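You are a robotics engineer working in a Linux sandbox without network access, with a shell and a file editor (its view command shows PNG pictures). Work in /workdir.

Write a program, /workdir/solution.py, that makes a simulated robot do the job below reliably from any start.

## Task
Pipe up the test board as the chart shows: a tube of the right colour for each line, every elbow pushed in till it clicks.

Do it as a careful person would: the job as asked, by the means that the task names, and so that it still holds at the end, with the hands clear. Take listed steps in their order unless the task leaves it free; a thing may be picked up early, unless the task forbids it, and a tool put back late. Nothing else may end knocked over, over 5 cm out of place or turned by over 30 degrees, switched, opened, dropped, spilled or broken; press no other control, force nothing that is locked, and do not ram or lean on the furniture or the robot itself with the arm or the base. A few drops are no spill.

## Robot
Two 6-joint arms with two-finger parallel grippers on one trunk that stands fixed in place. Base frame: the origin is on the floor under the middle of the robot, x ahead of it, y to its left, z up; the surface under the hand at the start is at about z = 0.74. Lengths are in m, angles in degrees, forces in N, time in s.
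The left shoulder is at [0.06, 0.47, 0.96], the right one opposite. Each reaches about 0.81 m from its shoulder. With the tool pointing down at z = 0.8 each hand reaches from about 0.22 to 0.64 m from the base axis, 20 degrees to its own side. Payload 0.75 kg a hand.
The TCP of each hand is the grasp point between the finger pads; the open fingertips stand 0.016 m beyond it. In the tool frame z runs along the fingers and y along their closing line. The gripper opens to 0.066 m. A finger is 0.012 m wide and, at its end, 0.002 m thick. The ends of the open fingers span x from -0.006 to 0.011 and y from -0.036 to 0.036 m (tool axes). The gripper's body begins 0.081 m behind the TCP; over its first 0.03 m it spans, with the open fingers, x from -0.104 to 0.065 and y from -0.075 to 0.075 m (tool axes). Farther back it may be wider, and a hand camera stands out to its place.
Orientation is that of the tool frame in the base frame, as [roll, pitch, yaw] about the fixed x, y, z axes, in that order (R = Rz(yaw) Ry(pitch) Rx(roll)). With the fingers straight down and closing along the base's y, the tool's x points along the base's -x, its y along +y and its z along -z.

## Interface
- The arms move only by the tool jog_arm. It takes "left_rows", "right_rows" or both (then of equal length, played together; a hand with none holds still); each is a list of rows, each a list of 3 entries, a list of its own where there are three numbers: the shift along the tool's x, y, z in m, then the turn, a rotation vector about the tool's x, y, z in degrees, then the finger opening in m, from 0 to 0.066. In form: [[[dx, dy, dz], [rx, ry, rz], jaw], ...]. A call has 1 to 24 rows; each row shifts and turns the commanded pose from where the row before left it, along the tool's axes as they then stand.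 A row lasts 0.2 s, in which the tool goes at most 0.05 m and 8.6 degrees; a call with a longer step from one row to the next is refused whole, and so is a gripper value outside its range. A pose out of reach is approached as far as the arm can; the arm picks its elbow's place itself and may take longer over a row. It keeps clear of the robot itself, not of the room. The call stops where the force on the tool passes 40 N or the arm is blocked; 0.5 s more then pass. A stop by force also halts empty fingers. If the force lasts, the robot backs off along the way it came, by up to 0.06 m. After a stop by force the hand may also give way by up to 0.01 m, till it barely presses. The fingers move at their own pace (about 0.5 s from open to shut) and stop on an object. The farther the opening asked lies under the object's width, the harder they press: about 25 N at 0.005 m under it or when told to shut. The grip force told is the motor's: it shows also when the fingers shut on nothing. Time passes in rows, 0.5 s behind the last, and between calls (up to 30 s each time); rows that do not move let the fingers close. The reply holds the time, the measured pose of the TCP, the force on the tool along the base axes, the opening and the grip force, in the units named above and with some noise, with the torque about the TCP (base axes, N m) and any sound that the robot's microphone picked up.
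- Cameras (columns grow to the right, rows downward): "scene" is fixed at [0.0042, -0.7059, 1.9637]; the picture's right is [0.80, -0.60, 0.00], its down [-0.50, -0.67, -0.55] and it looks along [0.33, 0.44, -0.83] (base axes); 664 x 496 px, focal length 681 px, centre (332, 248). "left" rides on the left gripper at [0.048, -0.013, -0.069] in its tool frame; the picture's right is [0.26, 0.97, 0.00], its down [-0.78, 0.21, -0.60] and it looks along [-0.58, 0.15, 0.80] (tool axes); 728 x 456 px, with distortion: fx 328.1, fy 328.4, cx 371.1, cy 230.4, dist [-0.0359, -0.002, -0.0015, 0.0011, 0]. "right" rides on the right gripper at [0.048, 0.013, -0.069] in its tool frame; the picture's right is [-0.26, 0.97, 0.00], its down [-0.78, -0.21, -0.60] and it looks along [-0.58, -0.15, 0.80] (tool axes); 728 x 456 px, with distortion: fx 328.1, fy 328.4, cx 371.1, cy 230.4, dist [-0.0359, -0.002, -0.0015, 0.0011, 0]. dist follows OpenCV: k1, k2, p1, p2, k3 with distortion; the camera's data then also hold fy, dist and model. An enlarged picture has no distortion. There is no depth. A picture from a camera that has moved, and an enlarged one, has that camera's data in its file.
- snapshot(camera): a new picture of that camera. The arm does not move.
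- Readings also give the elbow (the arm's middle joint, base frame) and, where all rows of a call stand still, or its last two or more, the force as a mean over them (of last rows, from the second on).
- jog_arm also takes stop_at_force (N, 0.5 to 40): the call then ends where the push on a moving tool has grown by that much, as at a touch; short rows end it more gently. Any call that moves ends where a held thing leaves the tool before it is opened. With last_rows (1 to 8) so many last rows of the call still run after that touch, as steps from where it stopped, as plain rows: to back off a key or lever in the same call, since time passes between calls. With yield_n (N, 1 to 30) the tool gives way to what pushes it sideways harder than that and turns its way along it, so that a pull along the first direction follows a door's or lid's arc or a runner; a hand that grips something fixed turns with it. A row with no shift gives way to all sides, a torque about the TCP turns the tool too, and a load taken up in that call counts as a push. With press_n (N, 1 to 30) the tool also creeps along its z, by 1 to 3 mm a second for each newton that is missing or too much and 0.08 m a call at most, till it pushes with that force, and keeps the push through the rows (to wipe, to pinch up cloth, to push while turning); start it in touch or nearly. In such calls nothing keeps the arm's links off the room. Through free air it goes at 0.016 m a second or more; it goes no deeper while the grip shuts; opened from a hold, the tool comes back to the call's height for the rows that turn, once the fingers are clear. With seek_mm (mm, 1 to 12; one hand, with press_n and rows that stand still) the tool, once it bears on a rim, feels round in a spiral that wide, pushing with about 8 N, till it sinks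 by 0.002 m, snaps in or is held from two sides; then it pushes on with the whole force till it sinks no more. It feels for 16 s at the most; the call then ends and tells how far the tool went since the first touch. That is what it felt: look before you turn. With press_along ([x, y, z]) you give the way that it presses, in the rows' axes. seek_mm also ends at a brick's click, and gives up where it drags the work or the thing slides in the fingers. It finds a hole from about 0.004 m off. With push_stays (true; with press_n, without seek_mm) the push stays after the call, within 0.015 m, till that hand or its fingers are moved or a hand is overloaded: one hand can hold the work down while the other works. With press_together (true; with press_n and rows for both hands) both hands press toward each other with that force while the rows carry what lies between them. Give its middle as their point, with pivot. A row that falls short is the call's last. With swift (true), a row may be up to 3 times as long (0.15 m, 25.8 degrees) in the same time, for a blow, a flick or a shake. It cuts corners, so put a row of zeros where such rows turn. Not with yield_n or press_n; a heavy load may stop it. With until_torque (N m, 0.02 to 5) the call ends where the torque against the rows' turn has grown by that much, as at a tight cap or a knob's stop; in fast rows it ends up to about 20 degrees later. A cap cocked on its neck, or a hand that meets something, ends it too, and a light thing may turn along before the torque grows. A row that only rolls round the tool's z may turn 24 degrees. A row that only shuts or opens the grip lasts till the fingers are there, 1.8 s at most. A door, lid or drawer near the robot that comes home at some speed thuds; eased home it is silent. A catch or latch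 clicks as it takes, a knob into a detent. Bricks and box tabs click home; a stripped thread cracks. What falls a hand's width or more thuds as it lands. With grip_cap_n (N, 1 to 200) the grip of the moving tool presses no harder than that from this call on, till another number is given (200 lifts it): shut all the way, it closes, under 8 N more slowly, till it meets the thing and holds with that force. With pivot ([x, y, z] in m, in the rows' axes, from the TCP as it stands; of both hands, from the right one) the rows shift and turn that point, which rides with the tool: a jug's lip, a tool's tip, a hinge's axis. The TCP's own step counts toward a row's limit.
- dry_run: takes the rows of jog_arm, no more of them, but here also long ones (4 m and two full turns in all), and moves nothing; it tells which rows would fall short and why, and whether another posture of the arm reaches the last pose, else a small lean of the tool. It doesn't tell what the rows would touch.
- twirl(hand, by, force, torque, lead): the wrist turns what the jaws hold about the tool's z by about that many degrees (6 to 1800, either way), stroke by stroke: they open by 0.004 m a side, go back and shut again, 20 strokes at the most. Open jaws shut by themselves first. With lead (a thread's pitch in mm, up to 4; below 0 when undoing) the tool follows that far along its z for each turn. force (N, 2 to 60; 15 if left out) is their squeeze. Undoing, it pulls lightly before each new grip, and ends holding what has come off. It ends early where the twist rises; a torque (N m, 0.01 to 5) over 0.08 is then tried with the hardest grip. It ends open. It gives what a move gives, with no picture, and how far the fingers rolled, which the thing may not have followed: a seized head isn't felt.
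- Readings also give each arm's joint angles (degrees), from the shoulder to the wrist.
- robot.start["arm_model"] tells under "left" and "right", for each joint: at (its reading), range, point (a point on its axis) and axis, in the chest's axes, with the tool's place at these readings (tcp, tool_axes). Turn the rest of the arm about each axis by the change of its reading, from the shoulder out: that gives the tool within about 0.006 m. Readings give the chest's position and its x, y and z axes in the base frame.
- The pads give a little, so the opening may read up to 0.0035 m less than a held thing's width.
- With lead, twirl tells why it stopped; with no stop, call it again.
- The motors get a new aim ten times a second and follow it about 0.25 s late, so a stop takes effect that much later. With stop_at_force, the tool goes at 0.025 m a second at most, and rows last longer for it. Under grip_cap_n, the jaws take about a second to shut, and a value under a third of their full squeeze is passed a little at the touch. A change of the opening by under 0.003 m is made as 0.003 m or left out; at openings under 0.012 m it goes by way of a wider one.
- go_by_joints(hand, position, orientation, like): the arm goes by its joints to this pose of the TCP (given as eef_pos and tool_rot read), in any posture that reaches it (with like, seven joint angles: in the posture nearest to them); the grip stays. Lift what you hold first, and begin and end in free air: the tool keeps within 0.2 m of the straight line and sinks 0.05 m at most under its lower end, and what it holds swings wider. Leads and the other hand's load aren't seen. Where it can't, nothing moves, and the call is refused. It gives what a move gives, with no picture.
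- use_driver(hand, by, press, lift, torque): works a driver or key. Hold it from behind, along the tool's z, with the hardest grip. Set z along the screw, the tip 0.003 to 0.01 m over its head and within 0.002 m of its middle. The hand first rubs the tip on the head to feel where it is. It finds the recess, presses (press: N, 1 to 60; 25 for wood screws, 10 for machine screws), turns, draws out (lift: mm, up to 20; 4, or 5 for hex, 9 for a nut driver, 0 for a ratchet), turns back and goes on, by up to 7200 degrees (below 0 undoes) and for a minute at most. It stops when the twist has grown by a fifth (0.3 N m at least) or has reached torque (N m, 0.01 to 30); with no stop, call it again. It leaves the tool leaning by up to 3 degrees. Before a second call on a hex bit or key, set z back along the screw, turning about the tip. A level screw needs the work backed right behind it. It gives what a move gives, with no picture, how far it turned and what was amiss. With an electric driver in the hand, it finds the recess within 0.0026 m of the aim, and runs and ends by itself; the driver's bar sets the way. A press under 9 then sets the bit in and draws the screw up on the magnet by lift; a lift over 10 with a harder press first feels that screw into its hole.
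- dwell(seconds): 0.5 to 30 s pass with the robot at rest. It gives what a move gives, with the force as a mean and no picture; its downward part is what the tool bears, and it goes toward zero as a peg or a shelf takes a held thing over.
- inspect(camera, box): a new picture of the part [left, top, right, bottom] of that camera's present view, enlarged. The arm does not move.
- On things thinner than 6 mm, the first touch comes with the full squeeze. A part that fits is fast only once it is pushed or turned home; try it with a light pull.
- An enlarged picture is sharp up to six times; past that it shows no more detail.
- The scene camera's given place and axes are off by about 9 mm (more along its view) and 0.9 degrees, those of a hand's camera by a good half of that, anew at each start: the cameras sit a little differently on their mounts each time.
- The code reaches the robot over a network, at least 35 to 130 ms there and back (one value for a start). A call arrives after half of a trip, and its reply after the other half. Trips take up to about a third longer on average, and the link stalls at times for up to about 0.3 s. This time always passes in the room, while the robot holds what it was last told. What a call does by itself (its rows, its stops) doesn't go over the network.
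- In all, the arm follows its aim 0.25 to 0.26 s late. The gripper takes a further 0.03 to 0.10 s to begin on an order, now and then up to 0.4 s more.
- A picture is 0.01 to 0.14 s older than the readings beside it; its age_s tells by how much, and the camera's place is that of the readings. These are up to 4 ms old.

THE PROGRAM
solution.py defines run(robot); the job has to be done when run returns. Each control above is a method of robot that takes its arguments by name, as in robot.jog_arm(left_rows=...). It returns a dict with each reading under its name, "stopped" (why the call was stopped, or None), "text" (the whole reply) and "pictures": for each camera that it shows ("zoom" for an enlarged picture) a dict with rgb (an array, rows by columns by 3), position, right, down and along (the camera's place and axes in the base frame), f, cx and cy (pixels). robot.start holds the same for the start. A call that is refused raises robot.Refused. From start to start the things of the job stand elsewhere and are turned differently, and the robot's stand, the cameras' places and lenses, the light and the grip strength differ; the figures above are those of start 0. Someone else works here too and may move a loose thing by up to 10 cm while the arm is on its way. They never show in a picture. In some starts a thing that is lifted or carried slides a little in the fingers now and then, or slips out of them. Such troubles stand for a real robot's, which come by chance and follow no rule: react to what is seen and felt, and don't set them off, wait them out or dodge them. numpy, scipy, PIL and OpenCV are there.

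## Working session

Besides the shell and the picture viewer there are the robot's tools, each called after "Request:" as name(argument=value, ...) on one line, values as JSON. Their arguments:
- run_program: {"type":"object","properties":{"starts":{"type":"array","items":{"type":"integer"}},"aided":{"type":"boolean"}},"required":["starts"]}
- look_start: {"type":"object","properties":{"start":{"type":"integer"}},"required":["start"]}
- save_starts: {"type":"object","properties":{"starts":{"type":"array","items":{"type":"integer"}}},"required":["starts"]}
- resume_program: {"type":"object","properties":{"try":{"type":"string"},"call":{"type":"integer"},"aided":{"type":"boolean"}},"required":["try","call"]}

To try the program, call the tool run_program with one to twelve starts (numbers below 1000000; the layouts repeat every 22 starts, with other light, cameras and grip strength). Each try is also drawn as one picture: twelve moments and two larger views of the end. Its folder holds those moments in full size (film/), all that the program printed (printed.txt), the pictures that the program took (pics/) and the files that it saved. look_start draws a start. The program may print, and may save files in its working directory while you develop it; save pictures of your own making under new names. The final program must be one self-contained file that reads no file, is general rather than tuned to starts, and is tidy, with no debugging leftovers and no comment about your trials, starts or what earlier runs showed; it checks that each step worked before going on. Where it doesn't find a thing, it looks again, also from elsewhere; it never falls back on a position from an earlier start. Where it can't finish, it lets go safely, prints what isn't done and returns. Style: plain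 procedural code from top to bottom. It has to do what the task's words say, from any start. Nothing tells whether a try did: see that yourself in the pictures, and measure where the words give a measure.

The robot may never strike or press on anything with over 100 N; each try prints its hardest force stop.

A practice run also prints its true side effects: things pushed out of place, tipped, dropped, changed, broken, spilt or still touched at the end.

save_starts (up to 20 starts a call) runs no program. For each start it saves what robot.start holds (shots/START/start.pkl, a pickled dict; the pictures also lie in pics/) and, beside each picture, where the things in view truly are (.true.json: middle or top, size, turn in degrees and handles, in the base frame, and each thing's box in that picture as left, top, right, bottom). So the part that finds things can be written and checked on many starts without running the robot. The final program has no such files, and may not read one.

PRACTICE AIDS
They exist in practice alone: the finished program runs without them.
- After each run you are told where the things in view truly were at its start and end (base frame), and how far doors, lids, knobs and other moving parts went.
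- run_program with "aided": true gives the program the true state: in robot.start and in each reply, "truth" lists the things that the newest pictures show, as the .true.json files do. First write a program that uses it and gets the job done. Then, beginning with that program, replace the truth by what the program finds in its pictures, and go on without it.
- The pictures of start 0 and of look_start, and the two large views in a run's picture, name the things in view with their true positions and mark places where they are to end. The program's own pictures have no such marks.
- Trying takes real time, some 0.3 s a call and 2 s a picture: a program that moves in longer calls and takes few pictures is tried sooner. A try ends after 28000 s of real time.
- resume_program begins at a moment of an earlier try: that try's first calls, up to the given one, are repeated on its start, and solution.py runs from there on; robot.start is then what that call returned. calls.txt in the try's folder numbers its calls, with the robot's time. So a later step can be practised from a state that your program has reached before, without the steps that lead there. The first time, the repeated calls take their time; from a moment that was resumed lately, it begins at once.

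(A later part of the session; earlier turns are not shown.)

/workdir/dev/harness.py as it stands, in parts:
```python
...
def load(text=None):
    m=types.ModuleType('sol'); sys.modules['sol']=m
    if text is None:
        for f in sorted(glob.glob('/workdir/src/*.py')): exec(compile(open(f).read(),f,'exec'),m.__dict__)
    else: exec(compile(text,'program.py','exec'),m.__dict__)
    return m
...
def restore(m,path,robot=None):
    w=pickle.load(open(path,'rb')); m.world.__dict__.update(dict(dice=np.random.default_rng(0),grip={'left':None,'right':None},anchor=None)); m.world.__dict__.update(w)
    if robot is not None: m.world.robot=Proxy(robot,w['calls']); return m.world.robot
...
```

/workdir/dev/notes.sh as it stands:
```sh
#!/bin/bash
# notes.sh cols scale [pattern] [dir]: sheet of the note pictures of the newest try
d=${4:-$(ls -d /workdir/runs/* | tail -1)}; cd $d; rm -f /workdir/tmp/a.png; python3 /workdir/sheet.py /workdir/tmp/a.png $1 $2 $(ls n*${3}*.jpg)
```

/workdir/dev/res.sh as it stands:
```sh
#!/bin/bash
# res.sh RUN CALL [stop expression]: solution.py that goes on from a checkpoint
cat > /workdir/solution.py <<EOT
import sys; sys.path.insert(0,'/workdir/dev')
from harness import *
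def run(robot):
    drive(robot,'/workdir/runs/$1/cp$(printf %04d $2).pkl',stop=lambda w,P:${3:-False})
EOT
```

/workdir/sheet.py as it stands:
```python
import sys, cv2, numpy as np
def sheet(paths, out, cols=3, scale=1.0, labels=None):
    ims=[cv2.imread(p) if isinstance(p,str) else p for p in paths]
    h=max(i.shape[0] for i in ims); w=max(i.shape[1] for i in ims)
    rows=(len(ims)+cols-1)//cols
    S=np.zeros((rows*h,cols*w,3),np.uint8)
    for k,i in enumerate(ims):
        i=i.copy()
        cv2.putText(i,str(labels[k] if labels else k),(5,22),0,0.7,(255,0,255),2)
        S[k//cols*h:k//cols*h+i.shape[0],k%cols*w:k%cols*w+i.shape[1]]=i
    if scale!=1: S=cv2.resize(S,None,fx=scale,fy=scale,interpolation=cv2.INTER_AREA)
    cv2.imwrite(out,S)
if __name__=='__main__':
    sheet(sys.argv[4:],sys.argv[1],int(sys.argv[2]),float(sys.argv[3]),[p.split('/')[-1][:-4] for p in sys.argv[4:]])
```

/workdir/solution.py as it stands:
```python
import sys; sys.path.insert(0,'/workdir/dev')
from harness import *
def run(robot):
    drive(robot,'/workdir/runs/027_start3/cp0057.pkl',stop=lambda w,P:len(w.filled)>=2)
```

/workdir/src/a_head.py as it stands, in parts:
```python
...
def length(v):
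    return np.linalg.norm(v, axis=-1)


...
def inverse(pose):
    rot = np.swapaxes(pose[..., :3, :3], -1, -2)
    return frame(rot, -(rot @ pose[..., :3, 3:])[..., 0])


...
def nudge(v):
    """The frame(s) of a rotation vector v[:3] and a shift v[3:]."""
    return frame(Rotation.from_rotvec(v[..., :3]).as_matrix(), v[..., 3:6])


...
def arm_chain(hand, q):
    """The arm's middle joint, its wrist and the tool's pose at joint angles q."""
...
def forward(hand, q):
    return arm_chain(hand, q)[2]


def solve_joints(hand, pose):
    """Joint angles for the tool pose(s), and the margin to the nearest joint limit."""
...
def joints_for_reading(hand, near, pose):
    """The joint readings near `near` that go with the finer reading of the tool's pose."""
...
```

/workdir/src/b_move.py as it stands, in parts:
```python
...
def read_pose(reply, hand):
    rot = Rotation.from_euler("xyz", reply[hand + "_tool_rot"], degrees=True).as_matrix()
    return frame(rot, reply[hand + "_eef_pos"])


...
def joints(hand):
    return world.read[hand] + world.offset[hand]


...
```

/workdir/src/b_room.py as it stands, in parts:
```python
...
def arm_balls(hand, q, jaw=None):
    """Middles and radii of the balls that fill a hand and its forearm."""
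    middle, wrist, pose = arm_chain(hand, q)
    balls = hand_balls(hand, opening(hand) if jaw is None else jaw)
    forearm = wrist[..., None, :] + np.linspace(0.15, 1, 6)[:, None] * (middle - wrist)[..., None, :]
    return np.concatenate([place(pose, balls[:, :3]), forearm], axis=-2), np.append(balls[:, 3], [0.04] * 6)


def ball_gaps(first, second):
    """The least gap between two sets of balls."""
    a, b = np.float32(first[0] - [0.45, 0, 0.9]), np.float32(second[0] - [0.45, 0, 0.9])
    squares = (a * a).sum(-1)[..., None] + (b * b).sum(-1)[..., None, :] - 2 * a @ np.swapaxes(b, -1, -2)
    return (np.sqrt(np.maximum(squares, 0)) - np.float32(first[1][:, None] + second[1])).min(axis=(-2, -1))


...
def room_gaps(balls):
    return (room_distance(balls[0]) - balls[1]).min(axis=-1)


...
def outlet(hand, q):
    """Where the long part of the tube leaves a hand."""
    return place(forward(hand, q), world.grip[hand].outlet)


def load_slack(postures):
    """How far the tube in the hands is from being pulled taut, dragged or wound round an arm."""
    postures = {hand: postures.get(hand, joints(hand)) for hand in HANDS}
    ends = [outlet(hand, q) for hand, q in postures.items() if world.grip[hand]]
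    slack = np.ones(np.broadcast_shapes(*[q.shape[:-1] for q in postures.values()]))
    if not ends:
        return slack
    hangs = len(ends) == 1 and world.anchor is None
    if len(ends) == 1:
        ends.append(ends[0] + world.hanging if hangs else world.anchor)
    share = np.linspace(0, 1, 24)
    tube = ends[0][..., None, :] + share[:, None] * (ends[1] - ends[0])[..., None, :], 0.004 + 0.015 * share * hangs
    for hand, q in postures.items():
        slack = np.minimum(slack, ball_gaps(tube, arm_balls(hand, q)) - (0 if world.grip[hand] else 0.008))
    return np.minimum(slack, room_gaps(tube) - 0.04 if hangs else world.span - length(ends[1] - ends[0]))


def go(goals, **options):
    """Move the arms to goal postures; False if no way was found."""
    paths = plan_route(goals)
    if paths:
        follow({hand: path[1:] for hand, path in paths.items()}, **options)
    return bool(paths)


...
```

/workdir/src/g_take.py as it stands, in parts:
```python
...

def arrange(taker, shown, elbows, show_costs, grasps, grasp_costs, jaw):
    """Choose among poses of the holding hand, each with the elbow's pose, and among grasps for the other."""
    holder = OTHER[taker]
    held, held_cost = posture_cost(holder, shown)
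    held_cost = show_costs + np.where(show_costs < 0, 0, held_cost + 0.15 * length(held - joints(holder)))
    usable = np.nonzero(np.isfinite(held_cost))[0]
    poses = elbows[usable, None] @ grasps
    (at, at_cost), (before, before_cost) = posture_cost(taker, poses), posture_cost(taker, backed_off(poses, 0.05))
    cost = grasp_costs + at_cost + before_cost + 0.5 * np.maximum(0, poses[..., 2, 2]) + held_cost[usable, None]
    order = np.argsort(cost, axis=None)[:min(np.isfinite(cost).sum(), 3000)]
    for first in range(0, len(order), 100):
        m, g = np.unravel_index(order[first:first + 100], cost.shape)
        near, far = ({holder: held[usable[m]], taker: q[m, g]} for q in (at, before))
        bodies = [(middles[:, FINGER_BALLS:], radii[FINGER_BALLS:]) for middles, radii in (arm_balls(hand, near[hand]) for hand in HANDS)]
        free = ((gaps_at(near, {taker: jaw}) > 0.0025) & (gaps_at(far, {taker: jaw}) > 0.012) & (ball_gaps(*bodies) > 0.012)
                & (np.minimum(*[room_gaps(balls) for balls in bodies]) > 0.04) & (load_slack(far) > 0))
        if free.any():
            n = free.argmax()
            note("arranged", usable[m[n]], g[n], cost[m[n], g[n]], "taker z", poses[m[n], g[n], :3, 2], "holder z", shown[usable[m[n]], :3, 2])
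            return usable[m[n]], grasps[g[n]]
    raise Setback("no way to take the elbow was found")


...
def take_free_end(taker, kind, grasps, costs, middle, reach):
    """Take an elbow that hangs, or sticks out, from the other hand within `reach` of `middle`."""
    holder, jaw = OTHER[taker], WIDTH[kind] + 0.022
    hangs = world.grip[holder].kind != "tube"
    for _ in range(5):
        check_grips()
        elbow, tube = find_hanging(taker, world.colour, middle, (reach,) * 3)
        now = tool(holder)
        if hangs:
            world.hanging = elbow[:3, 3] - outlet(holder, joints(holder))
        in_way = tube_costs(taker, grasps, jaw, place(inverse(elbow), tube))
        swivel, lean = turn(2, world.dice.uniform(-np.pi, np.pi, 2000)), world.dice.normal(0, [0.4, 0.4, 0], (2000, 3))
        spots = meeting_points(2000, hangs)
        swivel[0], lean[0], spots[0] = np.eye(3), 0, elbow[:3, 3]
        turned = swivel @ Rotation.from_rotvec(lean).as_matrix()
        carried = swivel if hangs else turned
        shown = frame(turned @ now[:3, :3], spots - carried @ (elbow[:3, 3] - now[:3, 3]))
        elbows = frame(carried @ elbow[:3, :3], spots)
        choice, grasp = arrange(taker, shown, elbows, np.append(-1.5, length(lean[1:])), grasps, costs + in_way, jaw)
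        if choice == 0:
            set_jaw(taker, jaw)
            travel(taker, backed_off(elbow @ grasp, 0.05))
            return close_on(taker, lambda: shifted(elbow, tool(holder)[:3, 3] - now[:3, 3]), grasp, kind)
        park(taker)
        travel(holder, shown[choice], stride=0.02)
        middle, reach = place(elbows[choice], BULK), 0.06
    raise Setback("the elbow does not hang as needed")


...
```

View /workdir/tmp/a.png

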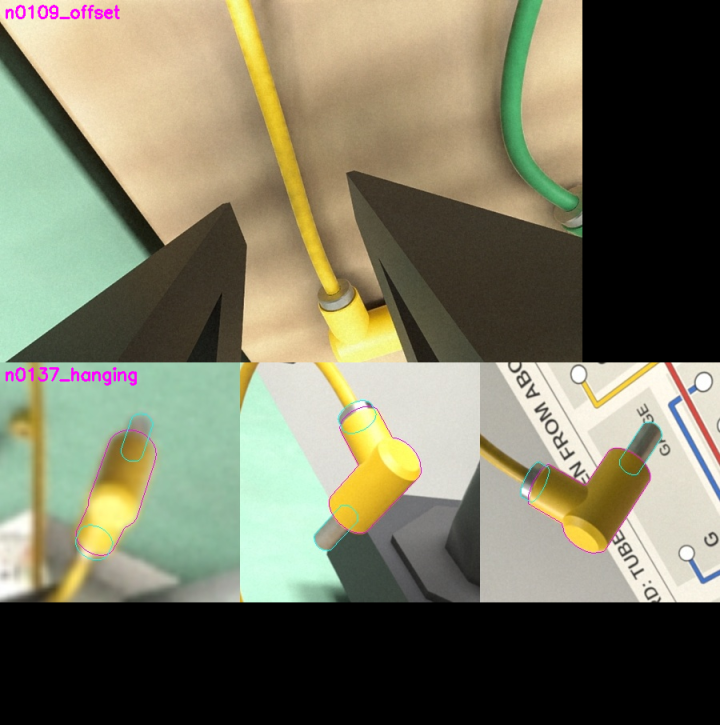

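```bash
cd /workdir; python3 - <<'E'
import re
p='src/b_room.py'; s=open(p).read()
old=s[s.index('def load_slack'):s.index('def go(')]
new='''def load_slack(postures):
    """How far the tube in the hands is from being pulled taut, dragged or wound round an arm."""
    both = {hand: postures.get(hand, joints(hand)) for hand in HANDS}
    ends = [outlet(hand, q) for hand, q in both.items() if world.grip[hand]]
    slack = np.ones(np.broadcast_shapes(*[q.shape[:-1] for q in both.values()]))
    if not ends:
        return slack
    hangs = len(ends) == 1 and world.anchor is None
    if len(ends) == 1:
        ends.append(ends[0] + world.hanging if hangs else world.anchor)
    share = np.linspace(0, 1, 24)
    tube = ends[0][..., None, :] + share[:, None] * (ends[1] - ends[0])[..., None, :], 0.004 + 0.015 * share * hangs
    carried = any(world.grip[hand] for hand in postures)
    for hand, q in (both if carried else postures).items():
        slack = np.minimum(slack, ball_gaps(tube, arm_balls(hand, q)) - (0 if world.grip[hand] else 0.008))
    if not carried:
        return slack
    return np.minimum(slack, room_gaps(tube) - 0.04 if hangs else world.span - length(ends[1] - ends[0]))


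'''
s=s.replace(old,new); open(p,'w').write(s)
p='src/g_take.py'; s=open(p).read()
s=s.replace('def arrange(taker, shown, elbows, show_costs, grasps, grasp_costs, jaw):','def arrange(taker, shown, elbows, show_costs, grasps, grasp_costs, jaw, upward=3):')
s=s.replace('0.5 * np.maximum(0, poses[..., 2, 2])','upward * np.maximum(0, poses[..., 2, 2])')
s=s.replace('grasps, costs + in_way, jaw)','grasps, costs + in_way, jaw,\n                                0.5 if hangs else 3)')
open(p,'w').write(s)
E
dev/res.sh 028_start3 150 "len(w.filled)>=2"
```

```text
(no output)
```

Request:
resume_program(try="028_start3", call=150, aided=true)

```text
start 3: the program ran to its end; ended at 434 s after 121 calls; force stops 0; side effects: none; picture: runs/029_start3/film.png
truly, at the start (base frame, m): blue air tube middle [0.366, 0.219, 0.754]; blue elbow middle [0.267, 0.232, 0.753], turned -97.0 degrees; blue elbow middle [0.495, 0.209, 0.746], turned 166.0 degrees; blue air tube middle [0.64, -0.257, 0.743]; blue elbow middle [0.588, -0.142, 0.746], turned -179.0 degrees; blue elbow middle [0.624, -0.33, 0.747], turned 141.0 degrees; blue air tube middle [0.632, 0.353, 0.747]; blue elbow middle [0.513, 0.352, 0.747], turned 127.0 degrees; blue elbow middle [0.675, 0.383, 0.748], turned 177.0 degrees; yellow air tube middle [0.391, 0.128, 0.744]; yellow elbow middle [0.284, 0.112, 0.746], turned -151.0 degrees; yellow elbow middle [0.491, 0.158, 0.746], turned -92.0 degrees; yellow air tube middle [0.402, -0.384, 0.755]; yellow elbow middle [0.353, -0.372, 0.746], turned 150.0 degrees; yellow elbow middle [0.525, -0.387, 0.746], turned -180.0 degrees; red air tube middle [0.462, 0.323, 0.751]
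truly, at the end (base frame, m): blue air tube middle [0.366, 0.219, 0.754]; blue elbow middle [0.267, 0.232, 0.753], turned -97.0 degrees; blue elbow middle [0.495, 0.209, 0.746], turned 166.0 degrees; blue air tube middle [0.64, -0.257, 0.743]; blue elbow middle [0.588, -0.142, 0.746], turned -179.0 degrees; blue elbow middle [0.624, -0.33, 0.747], turned 141.0 degrees; blue air tube middle [0.632, 0.353, 0.747]; blue elbow middle [0.513, 0.352, 0.747], turned 127.0 degrees; blue elbow middle [0.675, 0.383, 0.748], turned 177.0 degrees; yellow air tube middle [0.391, 0.128, 0.744]; yellow elbow middle [0.284, 0.112, 0.746], turned -151.0 degrees; yellow elbow middle [0.491, 0.158, 0.746], turned -92.0 degrees; yellow air tube middle [0.482, -0.109, 0.778]; yellow elbow middle [0.528, -0.132, 0.778], turned -21.0 degrees; yellow elbow middle [0.379, -0.062, 0.777], turned -130.0 degrees; red air tube middle [0.462, 0.323, 0.751]
ended by SystemError('dev stop')
filled 2 mishaps 0 calls 271 real 181
```

```bash
cd /workdir; cat runs/029_start3/log.txt; dev/notes.sh 2 0.7
```

```text
[150 0s] == step {'left': 'stem', 'right': None}  0
[155 273s] held 0.6924 shift [ 0.502   0.1866 -0.3587] turn [-0.1034 -0.0947 -5.1544]
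[155 273s] arranged 389 0 0.9819 taker z [ 0.0092  0.5777 -0.8162] holder z [ 0.0612 -0.6395 -0.7664]
[159 281s] held 0.9179 shift [-1.6234 -1.3322  1.0103] turn [0.1543 1.181  5.7642]
[164 286s] settled 0.0009
[165 287s] opening 0.0115
[167 291s] == step {'left': None, 'right': 'body'}  0
[172 294s] swing 0.0005
[180 306s] hanging 0.1127 0.6156 [ 0.4073 -0.0219  0.8794] stem [-0.2901  0.9439  0.1581] arm [-0.9564 -0.2803 -0.0819]
[180 306s] arranged 0 42 -1.4254 taker z [-0.2996 -0.8228 -0.4829] holder z [-0.0074  0.5494 -0.8355]
[187 323s] settled 0.0003
[188 324s] opening 0.0045
[188 324s] == step {'left': 'stem', 'right': 'body'}  0
[193 335s] held 0.5853 shift [-0.1446 -0.5573 -0.0615] turn [-0.6932  0.2706 -2.8121]
[193 335s] refit 0.3714 0.2992 shift [ 1.5871 -0.8504 -0.0113] turn [ 10.8735 -32.3266 -29.2429]
[195 337s] ring left [[0.6398 1.0137 0.    ]]
[196 337s] ring right [[0.1663 0.6343 0.    ]]
[196 337s] held 0.6365 shift [ 0.6371  0.755  -0.1257] turn [ 0.4464 -1.0743  2.7679]
[198 339s] above [ 0.131  -0.2152  2.1157]
[199 340s] down [ 1.1119  0.607  -1.1674]
[200 342s] down [ 1.2421  0.7165 -1.3732]
[201 343s] down [ 1.0786  0.7454 -1.6686]
[203 345s] push 4 [ 0.0112  0.2925 -6.5282] [0.6, 4.9, 5.8]
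[204 346s] push 7 [-0.0745  0.4864 -7.5323] [-1.5, -2.2, 9.2]
[205 347s] push 10 [-0.0271  0.4224 -8.6208] [0.8, 4.1, 14.2]
[206 349s]    reply: {'heard': 'snap'}
[206 349s] push 13 [ -0.0777   0.1447 -13.2943] [-0.5, -0.5, 14.0]
[207 350s] push 13 [  0.0294   0.2337 -13.3991] [1.7, 7.9, 19.0]
[208 352s] push 0 [ -0.0851   0.2551 -13.2867] [-2.3, -4.9, -2.1]
[210 355s] == step {'left': 'stem', 'right': None} anchor 1
[215 358s] held 0.7049 shift [ 0.2821 -0.4978 -1.5153] turn [-5.1924 -6.0927  0.7577]
[215 358s] arranged 3949 1 0.3963 taker z [-0.0614  0.8565 -0.5124] holder z [-0.3219 -0.81   -0.4902]
[218 364s] held 0.6954 shift [ 0.0732  0.0096 -0.5517] turn [ 0.9048 -3.0992  0.3861]
[223 369s] settled 0.001
[224 370s] opening 0.0115
[226 374s] == step {'left': None, 'right': 'body'} anchor 1
[230 381s] held 0.881 shift [3.7807 0.3039 2.1304] turn [ 0.9117 -1.2608  8.6831]
[232 383s] ring left [[0.2566 1.7641 0.    ]]
[233 383s] ring right [[-0.8396 -0.607   0.    ]]
[233 383s] held 0.803 shift [-1.074   0.4486 -0.3215] turn [-0.2009  1.4352  0.434 ]
[237 387s] above [0.7329 0.1296 1.1635]
[238 388s] down [ 2.6396  1.8662 -0.7005]
[239 390s] down [ 4.2622  2.5655 -0.624 ]
[240 391s] down [ 2.6516  1.6694 -0.6305]
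[245 398s] above [-1.842   1.6486  2.1485]
[246 399s] down [-1.9445  3.5502 -0.5216]
[247 401s] down [-0.3359  4.1402 -0.649 ]
[248 402s] down [-0.0047  4.1501 -0.864 ]
[260 416s] above [-2.421  -2.1297  1.1442]
[261 418s] down [-2.4849  0.0672 -0.6182]
[262 420s] down [-0.0122  1.0328 -2.9238]
[263 421s] push 4 [-0.201   0.8457 -3.7068] [-4.1, -1.1, 6.3]
[264 423s] push 7 [-0.3109  1.0025 -6.4291] [-0.8, 1.6, 6.7]
[265 424s] push 10 [-0.1189  0.8419 -8.305 ] [-2.0, 0.7, 11.4]
[266 426s] push 13 [ 0.0992  0.9191 -9.5797] [5.0, 2.8, 17.0]
[267 428s]    reply: {'heard': 'snap'}
[267 428s] push 16 [ -0.2519   0.7353 -13.8279] [-3.0, -0.2, 14.9]
[268 429s] push 16 [ -0.0831   0.7877 -13.8195] [-0.7, 0.0, 19.3]
[269 431s] push 0 [ -0.2536   0.9132 -13.7234] [1.7, 1.6, 0.0]
[271 434s] == step {'left': None, 'right': None}  2
[271 434s] Traceback (most recent call last):
  File "/workdir/dev/harness.py", line 40, in drive
    if cp: m.take_readings(robot.start); (after or (lambda m:m.work()))(m)
                                         ~~~~~~~~~~~~~~~~~~~~~~~~~~~~~~^^^
  File "/workdir/dev/harness.py", line 40, in <lambda>
    if cp: m.take_readings(robot.start); (after or (lambda m:m.work()))(m)
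                                                             ~~~~~~^^
  File "/workdir/src/z_main.py", line 132, in work
    checkpoint()
    ~~~~~~~~~~^^
  File "/workdir/src/y_note.py", line 22, in checkpoint
    raise SystemError("dev stop")
SystemError: dev stop
```

View /workdir/runs/029_start3/film.png

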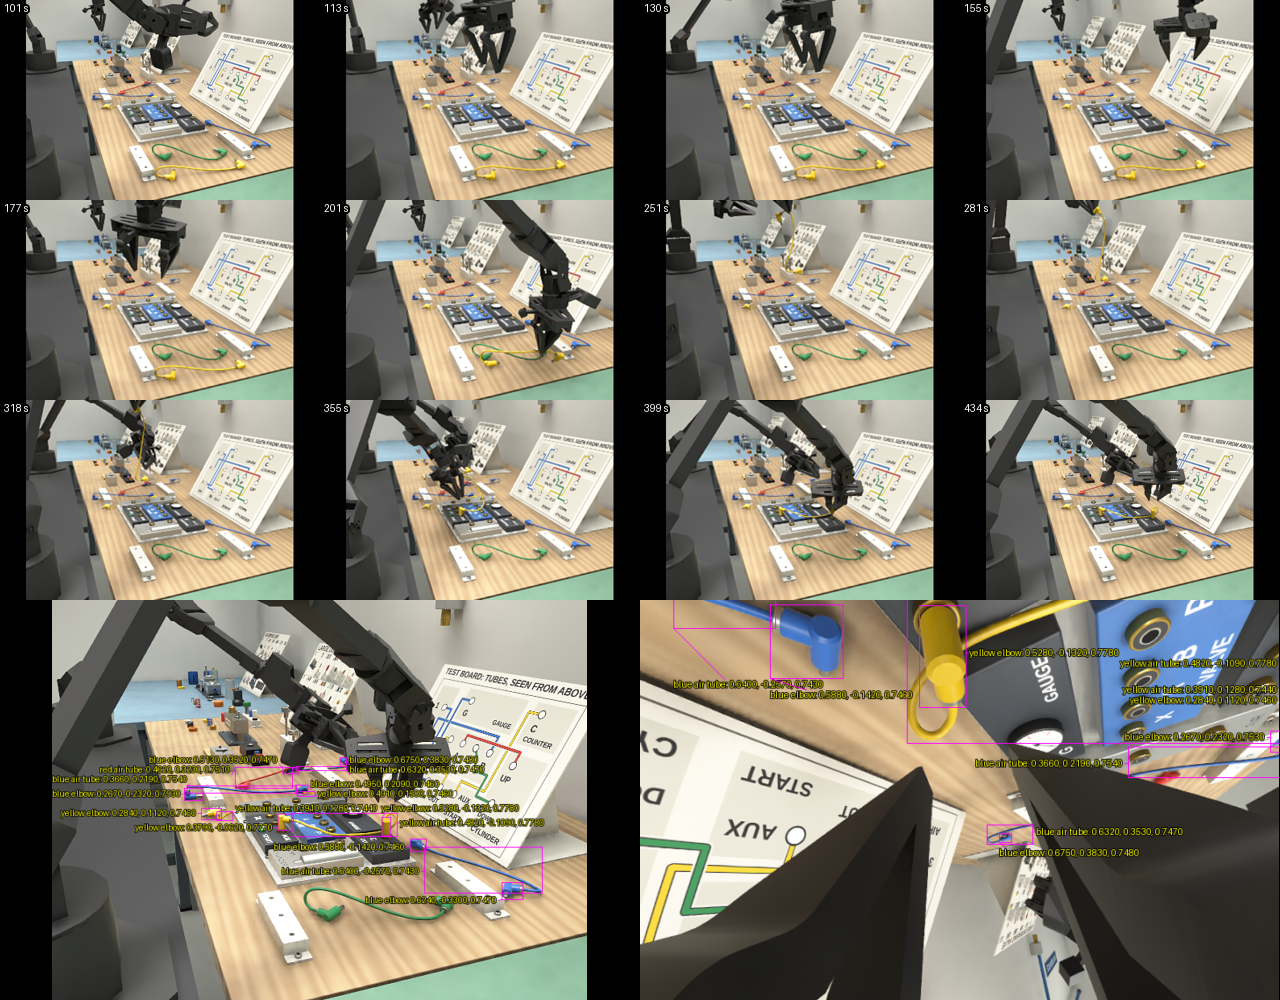

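View /workdir/tmp/a.png

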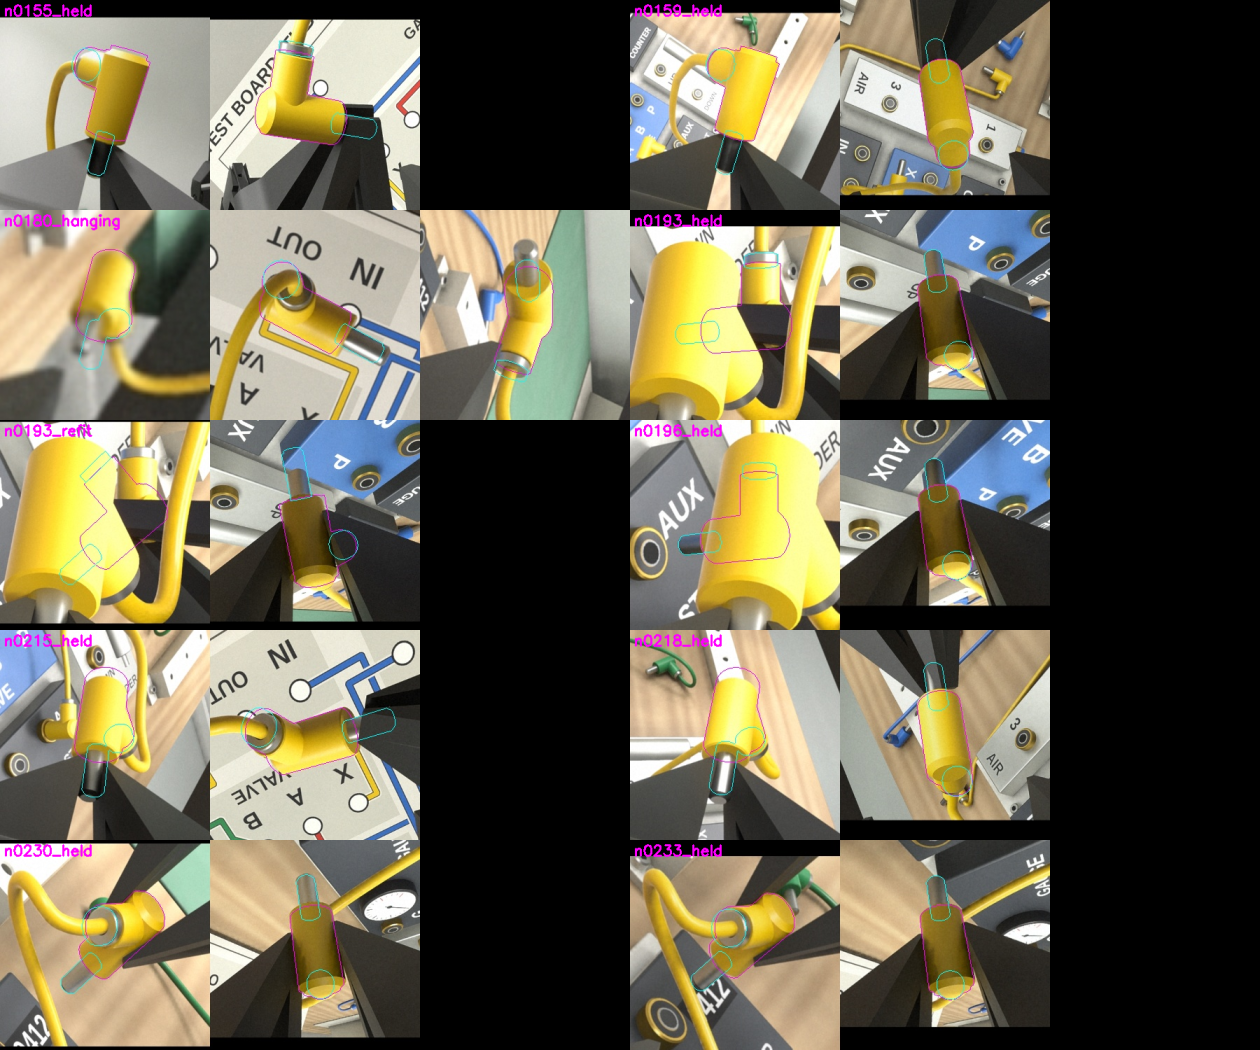

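```bash
cd /workdir; for d in runs/025_start* runs/027*; do echo $d $(stat -c %y $d/program.py $d/end.pkl | cut -c12-19) $(tail -1 $d/printed.txt); done; cat > tmp/t.py <<'E'
from harness import *
m=load(); restore(m,'runs/029_start3/end.pkl'); w=m.world
f=open('runs/029_start3/rec.pkl','rb'); R=[]
while True:
    try: R.append(pickle.load(f))
    except EOFError: break
h='right'; prev=None
for a,b in zip(R[:-1],R[1:]):
    if 230<a['n']<265:
        q=m.joints_for_reading(h,np.delete(a['r'][h+'_joint angles'],2)*m.DEG,m.read_pose(a['r'],h))
        cmd=b['cmd'][h]
        if prev is not None: print(a['n'],'dcmd',np.round((cmd-prev[1])/m.DEG,2),'dq',np.round((q-prev[0])/m.DEG,2),'lead',np.round((cmd-q-m.sag(h,q+w.offset[h]))/m.DEG,2))
        prev=q,cmd
print(q/m.DEG)
E
dev/py tmp/t.py
```

```text
runs/025_start0 18:09:49
runs/025_start1 18:09:38
runs/025_start10 18:10:05
runs/025_start2 18:09:34
runs/025_start3 18:09:34
runs/025_start4 18:09:52
runs/025_start5 18:09:45
runs/025_start6 18:09:34
runs/025_start7 18:10:00
runs/025_start8 18:09:53
runs/025_start9 18:10:07
runs/027_start0 18:46:19 18:48:09 filled 0 mishaps 0 calls 104 real 110
runs/027_start3 18:46:19 18:48:13 filled 0 mishaps 0 calls 104 real 113
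234 dcmd [ 0.63  1.04 -1.81 -2.7  -0.3   2.94] dq [ 0.43  0.92 -0.59 -2.12 -0.83  2.54] lead [ 0.2   0.82 -0.2  -0.21 -0.4   0.14]
235 dcmd [ 0.08  0.7   0.62  0.81  0.63 -1.05] dq [ 0.04  0.52 -0.06  0.81  0.21 -1.29] lead [ 0.24  1.    0.48 -0.21  0.02  0.38]
236 dcmd [ 0.04  0.18  0.2  -0.33 -0.24  0.54] dq [-0.02  0.43  0.01 -0.17  0.5   0.37] lead [ 0.29  0.74  0.67 -0.36 -0.72  0.56]
237 dcmd [ 0.05 -0.43  0.21  0.39 -0.78 -0.82] dq [ 0.07 -0.    0.11 -0.05 -0.88 -0.04] lead [ 0.26  0.32  0.77  0.07 -0.62 -0.22]
238 dcmd [-0.23  1.02 -1.04  0.62 -0.25 -0.65] dq [ 0.04  0.6  -0.69  0.12  0.05 -0.2 ] lead [-0.01  0.74  0.42  0.57 -0.92 -0.68]
239 dcmd [-0.13  0.01  0.83  0.6  -0.43 -0.63] dq [-0.11  0.07  0.14  1.11 -0.47 -0.74] lead [-0.02  0.68  1.1   0.06 -0.88 -0.57]
240 dcmd [ 0.13 -0.99  0.68 -0.69  0.43  0.84] dq [ 0.01 -0.34  0.71  0.38 -0.37 -0.42] lead [ 0.1   0.03  1.08 -1.01 -0.08  0.69]
241 dcmd [ 0.05  0.93 -0.3  -0.89  0.6   0.53] dq [ 0.07 -0.06  0.04 -1.12  0.54  0.78] lead [ 0.08  1.02  0.74 -0.78 -0.02  0.44]
242 dcmd [-0.02 -2.78 -1.2  -1.14  1.11  1.49] dq [ 0.04 -0.66 -0.6  -1.69  1.51  1.63] lead [ 0.01 -1.1   0.14 -0.24 -0.42  0.31]
243 dcmd [ 0.27 -0.43  0.59  0.87 -0.67  0.07] dq [ 0.03 -0.55 -0.02  0.26 -0.15  0.72] lead [ 0.26 -0.98  0.75  0.37 -0.95 -0.34]
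244 dcmd [ 0.14  2.34  0.54  0.8  -0.98 -1.34] dq [ 0.07  0.39  0.99  1.89 -1.65 -2.48] lead [ 0.33  0.97  0.3  -0.72 -0.28  0.8 ]
245 dcmd [ 0.07  0.29 -1.03 -1.1   1.07  1.14] dq [ 0.11  0.35 -0.46 -1.28  0.77  1.48] lead [ 0.29  0.91 -0.28 -0.54  0.02  0.46]
246 dcmd [-0.03  0.61  0.87  1.73 -0.97 -2.04] dq [ 0.08  0.48 -0.21  0.64 -0.09 -0.89] lead [ 0.18  1.05  0.81  0.55 -0.86 -0.69]
247 dcmd [-0.42  0.32  0.28  0.38 -0.68 -0.49] dq [-0.08  0.07  0.16  0.99 -0.55 -0.61] lead [-0.16  1.3   0.93 -0.06 -0.99 -0.56]
248 dcmd [-0.04  0.25  0.12 -0.67 -0.13  0.85] dq [-0.01  0.04 -0.03  0.03 -0.09  0.39] lead [-0.19  1.51  1.07 -0.75 -1.03 -0.1 ]
249 dcmd [-0.03  0.21  0.15 -0.63 -0.04 -0.32] dq [ 0.04 -0.02 -0.   -0.13 -0.04 -0.08] lead [-0.26  1.74  1.22 -1.26 -1.02 -0.34]
250 dcmd [ 0.51 -3.27 -2.14 -1.1   2.4   2.65] dq [ 0.09 -0.45 -1.2  -2.55  1.88  2.66] lead [ 0.16 -1.08  0.29  0.2  -0.5  -0.34]
251 dcmd [-0.81 -0.97  1.72  0.96 -0.72 -1.72] dq [-0.78 -0.79  0.64  0.88  0.05 -1.86] lead [ 0.13 -1.26  1.37  0.28 -1.26 -0.21]
252 dcmd [ 0.25  2.32  1.14  0.63 -1.22 -0.56] dq [ 0.05  0.22  1.74  1.19 -1.69 -1.02] lead [ 0.34  0.83  0.77 -0.29 -0.8   0.25]
253 dcmd [ 0.21  0.32 -1.63 -0.4   1.25  0.26] dq [ 0.35  0.39 -0.95 -0.75  0.72  0.78] lead [ 0.2   0.77  0.09  0.06 -0.27 -0.27]
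254 dcmd [-0.46 -1.55  0.56  0.37 -0.36 -0.48] dq [-0.33  0.03 -0.02  0.68  0.04 -1.06] lead [ 0.07 -0.81  0.66 -0.25 -0.66  0.31]
255 dcmd [ 0.24 -0.2   0.37 -0.44 -0.34  0.67] dq [ 0.   -0.05  0.31 -0.08 -0.32  0.36] lead [ 0.31 -0.97  0.73 -0.6  -0.68  0.62]
256 dcmd [ 0.19 -0.02  0.08 -0.22 -0.13  0.13] dq [ 0.06 -0.05  0.21 -0.18 -0.09  0.2 ] lead [ 0.45 -0.94  0.59 -0.64 -0.72  0.55]
257 dcmd [ 0.13  1.03 -1.   -0.01 -0.07 -0.82] dq [ 0.37 -0.   -0.56 -0.7   0.    0.08] lead [ 0.21  0.09  0.15  0.04 -0.78 -0.35]
258 dcmd [-0.57 -0.89  0.54  0.58  0.82  0.24] dq [-0.43 -0.03  0.    0.76  0.23 -0.28] lead [ 0.08 -0.78  0.69 -0.13 -0.19  0.17]
259 dcmd [ 0.24 -0.14  0.4  -0.29 -0.12  0.37] dq [-0.   -0.05  0.31 -0.51  0.07  0.54] lead [ 0.32 -0.87  0.78  0.08 -0.38 -0.  ]
260 dcmd [ 0.2   0.72  0.11  0.38 -0.29 -0.49] dq [ 0.19 -0.    0.34  0.48 -0.21 -0.52] lead [ 0.34 -0.14  0.55 -0.02 -0.46  0.03]
261 dcmd [ 0.05  1.31  0.27  0.86 -0.78 -1.05] dq [ 0.19  0.2   0.19  0.86 -0.65 -0.84] lead [ 0.19  0.97  0.63 -0.02 -0.59 -0.18]
262 dcmd [-0.49  0.57 -1.28 -0.39  0.04  0.48] dq [-0.03  0.77 -1.06 -0.48  0.37  0.88] lead [-0.27  0.77  0.41  0.07 -0.93 -0.58]
263 dcmd [ 0.21  0.5   0.26 -0.51  0.72  0.48] dq [-0.01  0.09 -0.03 -0.02  0.05 -0.09] lead [-0.04  1.18  0.71 -0.41 -0.26 -0.01]
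264 dcmd [ 0.    0.5   0.24 -0.05 -0.02 -0.11] dq [-0.01  0.37 -0.12  0.2  -0.05 -0.18] lead [-0.04  1.3   1.07 -0.66 -0.23  0.06]
[ 27.6552  42.0828  84.0202  41.7899  37.7115 -77.086 ]stat: cannot statx 'runs/025_start0/program.py': No such file or directory
stat: cannot statx 'runs/025_start1/program.py': No such file or directory
stat: cannot statx 'runs/025_start10/program.py': No such file or directory
stat: cannot statx 'runs/025_start2/program.py': No such file or directory
stat: cannot statx 'runs/025_start3/program.py': No such file or directory
stat: cannot statx 'runs/025_start4/program.py': No such file or directory
stat: cannot statx 'runs/025_start5/program.py': No such file or directory
stat: cannot statx 'runs/025_start6/program.py': No such file or directory
stat: cannot statx 'runs/025_start7/program.py': No such file or directory
stat: cannot statx 'runs/025_start8/program.py': No such file or directory
stat: cannot statx 'runs/025_start9/program.py': No such file or directory
```

```bash
cd /workdir; cat > dev/lead.py <<'E'
from harness import *
def records(d):
    f=open(d+'/rec.pkl','rb'); R=[]
    while True:
        try: R.append(pickle.load(f))
        except EOFError: return R
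def samples(m,d):
    """after each call: hand, true q, lead, last commanded motion"""
    restore(m,d+'/end.pkl'); w=m.world; R=records(d); out=[]
    for p,a,b in zip(R[:-2],R[1:-1],R[2:]):
        for h in m.HANDS:
            rows=a['kw'].get(h+'_rows')
            if not rows or a['r']['stopped']: continue
            rd=lambda x:m.joints_for_reading(h,np.delete(x['r'][h+'_joint angles'],2)*m.DEG,m.read_pose(x['r'],h))
            q=rd(a); cmd=b['cmd'][h]
            pose=m.forward(h,cmd); back=[]
            for row in rows[::-1][:3]:
                pose=pose@m.inverse(m.nudge(np.r_[np.array(row[1])*m.DEG,row[0]])); back.append(m.solve_joints(h,pose)[0])
            out.append(dict(d=d,n=a['n'],h=h,q=q+w.offset[h],lead=cmd-q,dq=q-rd(p),last=cmd-back[0],last3=cmd-back[-1],rows=len(rows),F=np.array(a['r'][h+'_ft_force'])))
    return out
def gravity_basis(m,h,q):
    """torque on each joint per unit first moment: upper arm(1), forearm(1), hand xyz(3)"""
    def heights(q):
        mid,wr,pose=m.arm_chain(h,q)
        return np.stack([mid[...,2],wr[...,2]-mid[...,2],pose[...,2,0],pose[...,2,1],pose[...,2,2]],axis=-1)
    H=heights(q+np.vstack([np.zeros(6),1e-5*np.eye(6)]))
    return (H[1:]-H[0])/1e-5
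E
cat > tmp/t.py <<'E'
from lead import *
m=load(); D=m.DEG
for ds in (['027_start0'],['027_start3','028_start3','029_start3']):
  S=sum((samples(m,'runs/'+d) for d in ds),[])
  for h in m.HANDS:
    s=[x for x in S if x['h']==h and x['rows']>3]
    G=np.array([gravity_basis(m,h,x['q']) for x in s]); L=np.array([x['lead'] for x in s])/D; last=np.array([x['last'] for x in s])/D; l3=np.array([x['last3'] for x in s])/D
    print(ds[0],h,len(s))
    for j in range(6):
        ok=(np.abs(l3[:,j])>2.5)&(np.sign(l3[:,j])==np.sign(last[:,j]))&(np.abs(last[:,j])>0.3)
        A=np.column_stack([np.sign(last[ok,j]),np.ones(ok.sum()),G[ok,j]]); 
        x=np.linalg.solve(A.T@A+1e-4*np.eye(A.shape[1]),A.T@L[ok,j]); r=L[ok,j]-A@x
        print('  j',j+1,ok.sum(),'fric,const,g',np.round(x,2),'res',np.round(r.std(),2),'raw',np.round((L[ok,j]-A[:,0]*x[0]).std(),2))
E
dev/py tmp/t.py
```

```text
027_start0 left 24
  j 1 19 fric,const,g [0.04 0.2  0.   0.   0.   0.   0.  ] res 0.23 raw 0.23
  j 2 18 fric,const,g [ 0.6   1.09  1.87  4.12  0.13  0.02 -0.17] res 0.23 raw 0.35
  j 3 20 fric,const,g [  0.17  -3.29   0.   -10.11   0.23   0.03  -1.2 ] res 0.27 raw 0.34
  j 4 16 fric,const,g [ 0.21 -0.23  0.    0.   -0.21  0.18 -0.35] res 0.4 raw 0.46
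  j 5 17 fric,const,g [ 0.19  0.03  0.    0.    0.26 -0.06  0.36] res 0.2 raw 0.29
  j 6 21 fric,const,g [ 0.33  0.41  0.    0.    0.11 -0.19  0.  ] res 0.27 raw 0.28
027_start0 right 27
  j 1 18 fric,const,g [0.07 0.07 0.   0.   0.   0.   0.  ] res 0.17 raw 0.17
  j 2 19 fric,const,g [  0.56  -2.85   2.17 -10.    -0.18   0.05  -0.38] res 0.21 raw 0.32
  j 3 25 fric,const,g [ 0.28  0.49  0.    1.62  0.34 -0.06  0.36] res 0.39 raw 0.49
  j 4 20 fric,const,g [-0.04 -0.05  0.    0.    0.08 -0.21  0.34] res 0.27 raw 0.32
  j 5 18 fric,const,g [ 0.13 -0.12  0.    0.   -0.21  0.14  0.14] res 0.24 raw 0.27
  j 6 22 fric,const,g [ 0.27  0.02  0.    0.   -0.15 -0.    0.  ] res 0.32 raw 0.32
027_start3 left 55
  j 1 35 fric,const,g [0.12 0.17 0.   0.   0.   0.   0.  ] res 0.28 raw 0.28
  j 2 34 fric,const,g [ 0.83  1.31  4.41  3.41 -0.09 -0.05  0.4 ] res 0.21 raw 0.55
  j 3 39 fric,const,g [ 0.29  1.98  0.    6.24 -0.1   0.02  0.41] res 0.36 raw 0.39
  j 4 38 fric,const,g [ 0.15  0.19  0.    0.   -0.05  0.1  -0.14] res 0.51 raw 0.51
  j 5 31 fric,const,g [ 0.14 -0.17  0.    0.    0.05 -0.1   0.26] res 0.29 raw 0.31
  j 6 42 fric,const,g [ 0.2   0.19  0.    0.   -0.26 -0.32  0.  ] res 0.44 raw 0.46
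027_start3 right 86
  j 1 43 fric,const,g [0.05 0.26 0.   0.   0.   0.   0.  ] res 0.25 raw 0.25
  j 2 34 fric,const,g [ 0.77 -0.28  1.89 -1.21 -0.    0.17  0.05] res 0.21 raw 0.34
  j 3 43 fric,const,g [ 0.37  1.04  0.    4.01 -0.04 -0.05  0.16] res 0.31 raw 0.32
  j 4 42 fric,const,g [ 0.19 -0.04  0.    0.    0.04 -0.27 -0.23] res 0.27 raw 0.34
  j 5 32 fric,const,g [ 0.19 -0.09  0.    0.    0.02  0.1  -0.06] res 0.32 raw 0.32
  j 6 43 fric,const,g [0.26 0.17 0.   0.   0.18 0.16 0.  ] res 0.41 raw 0.42
```

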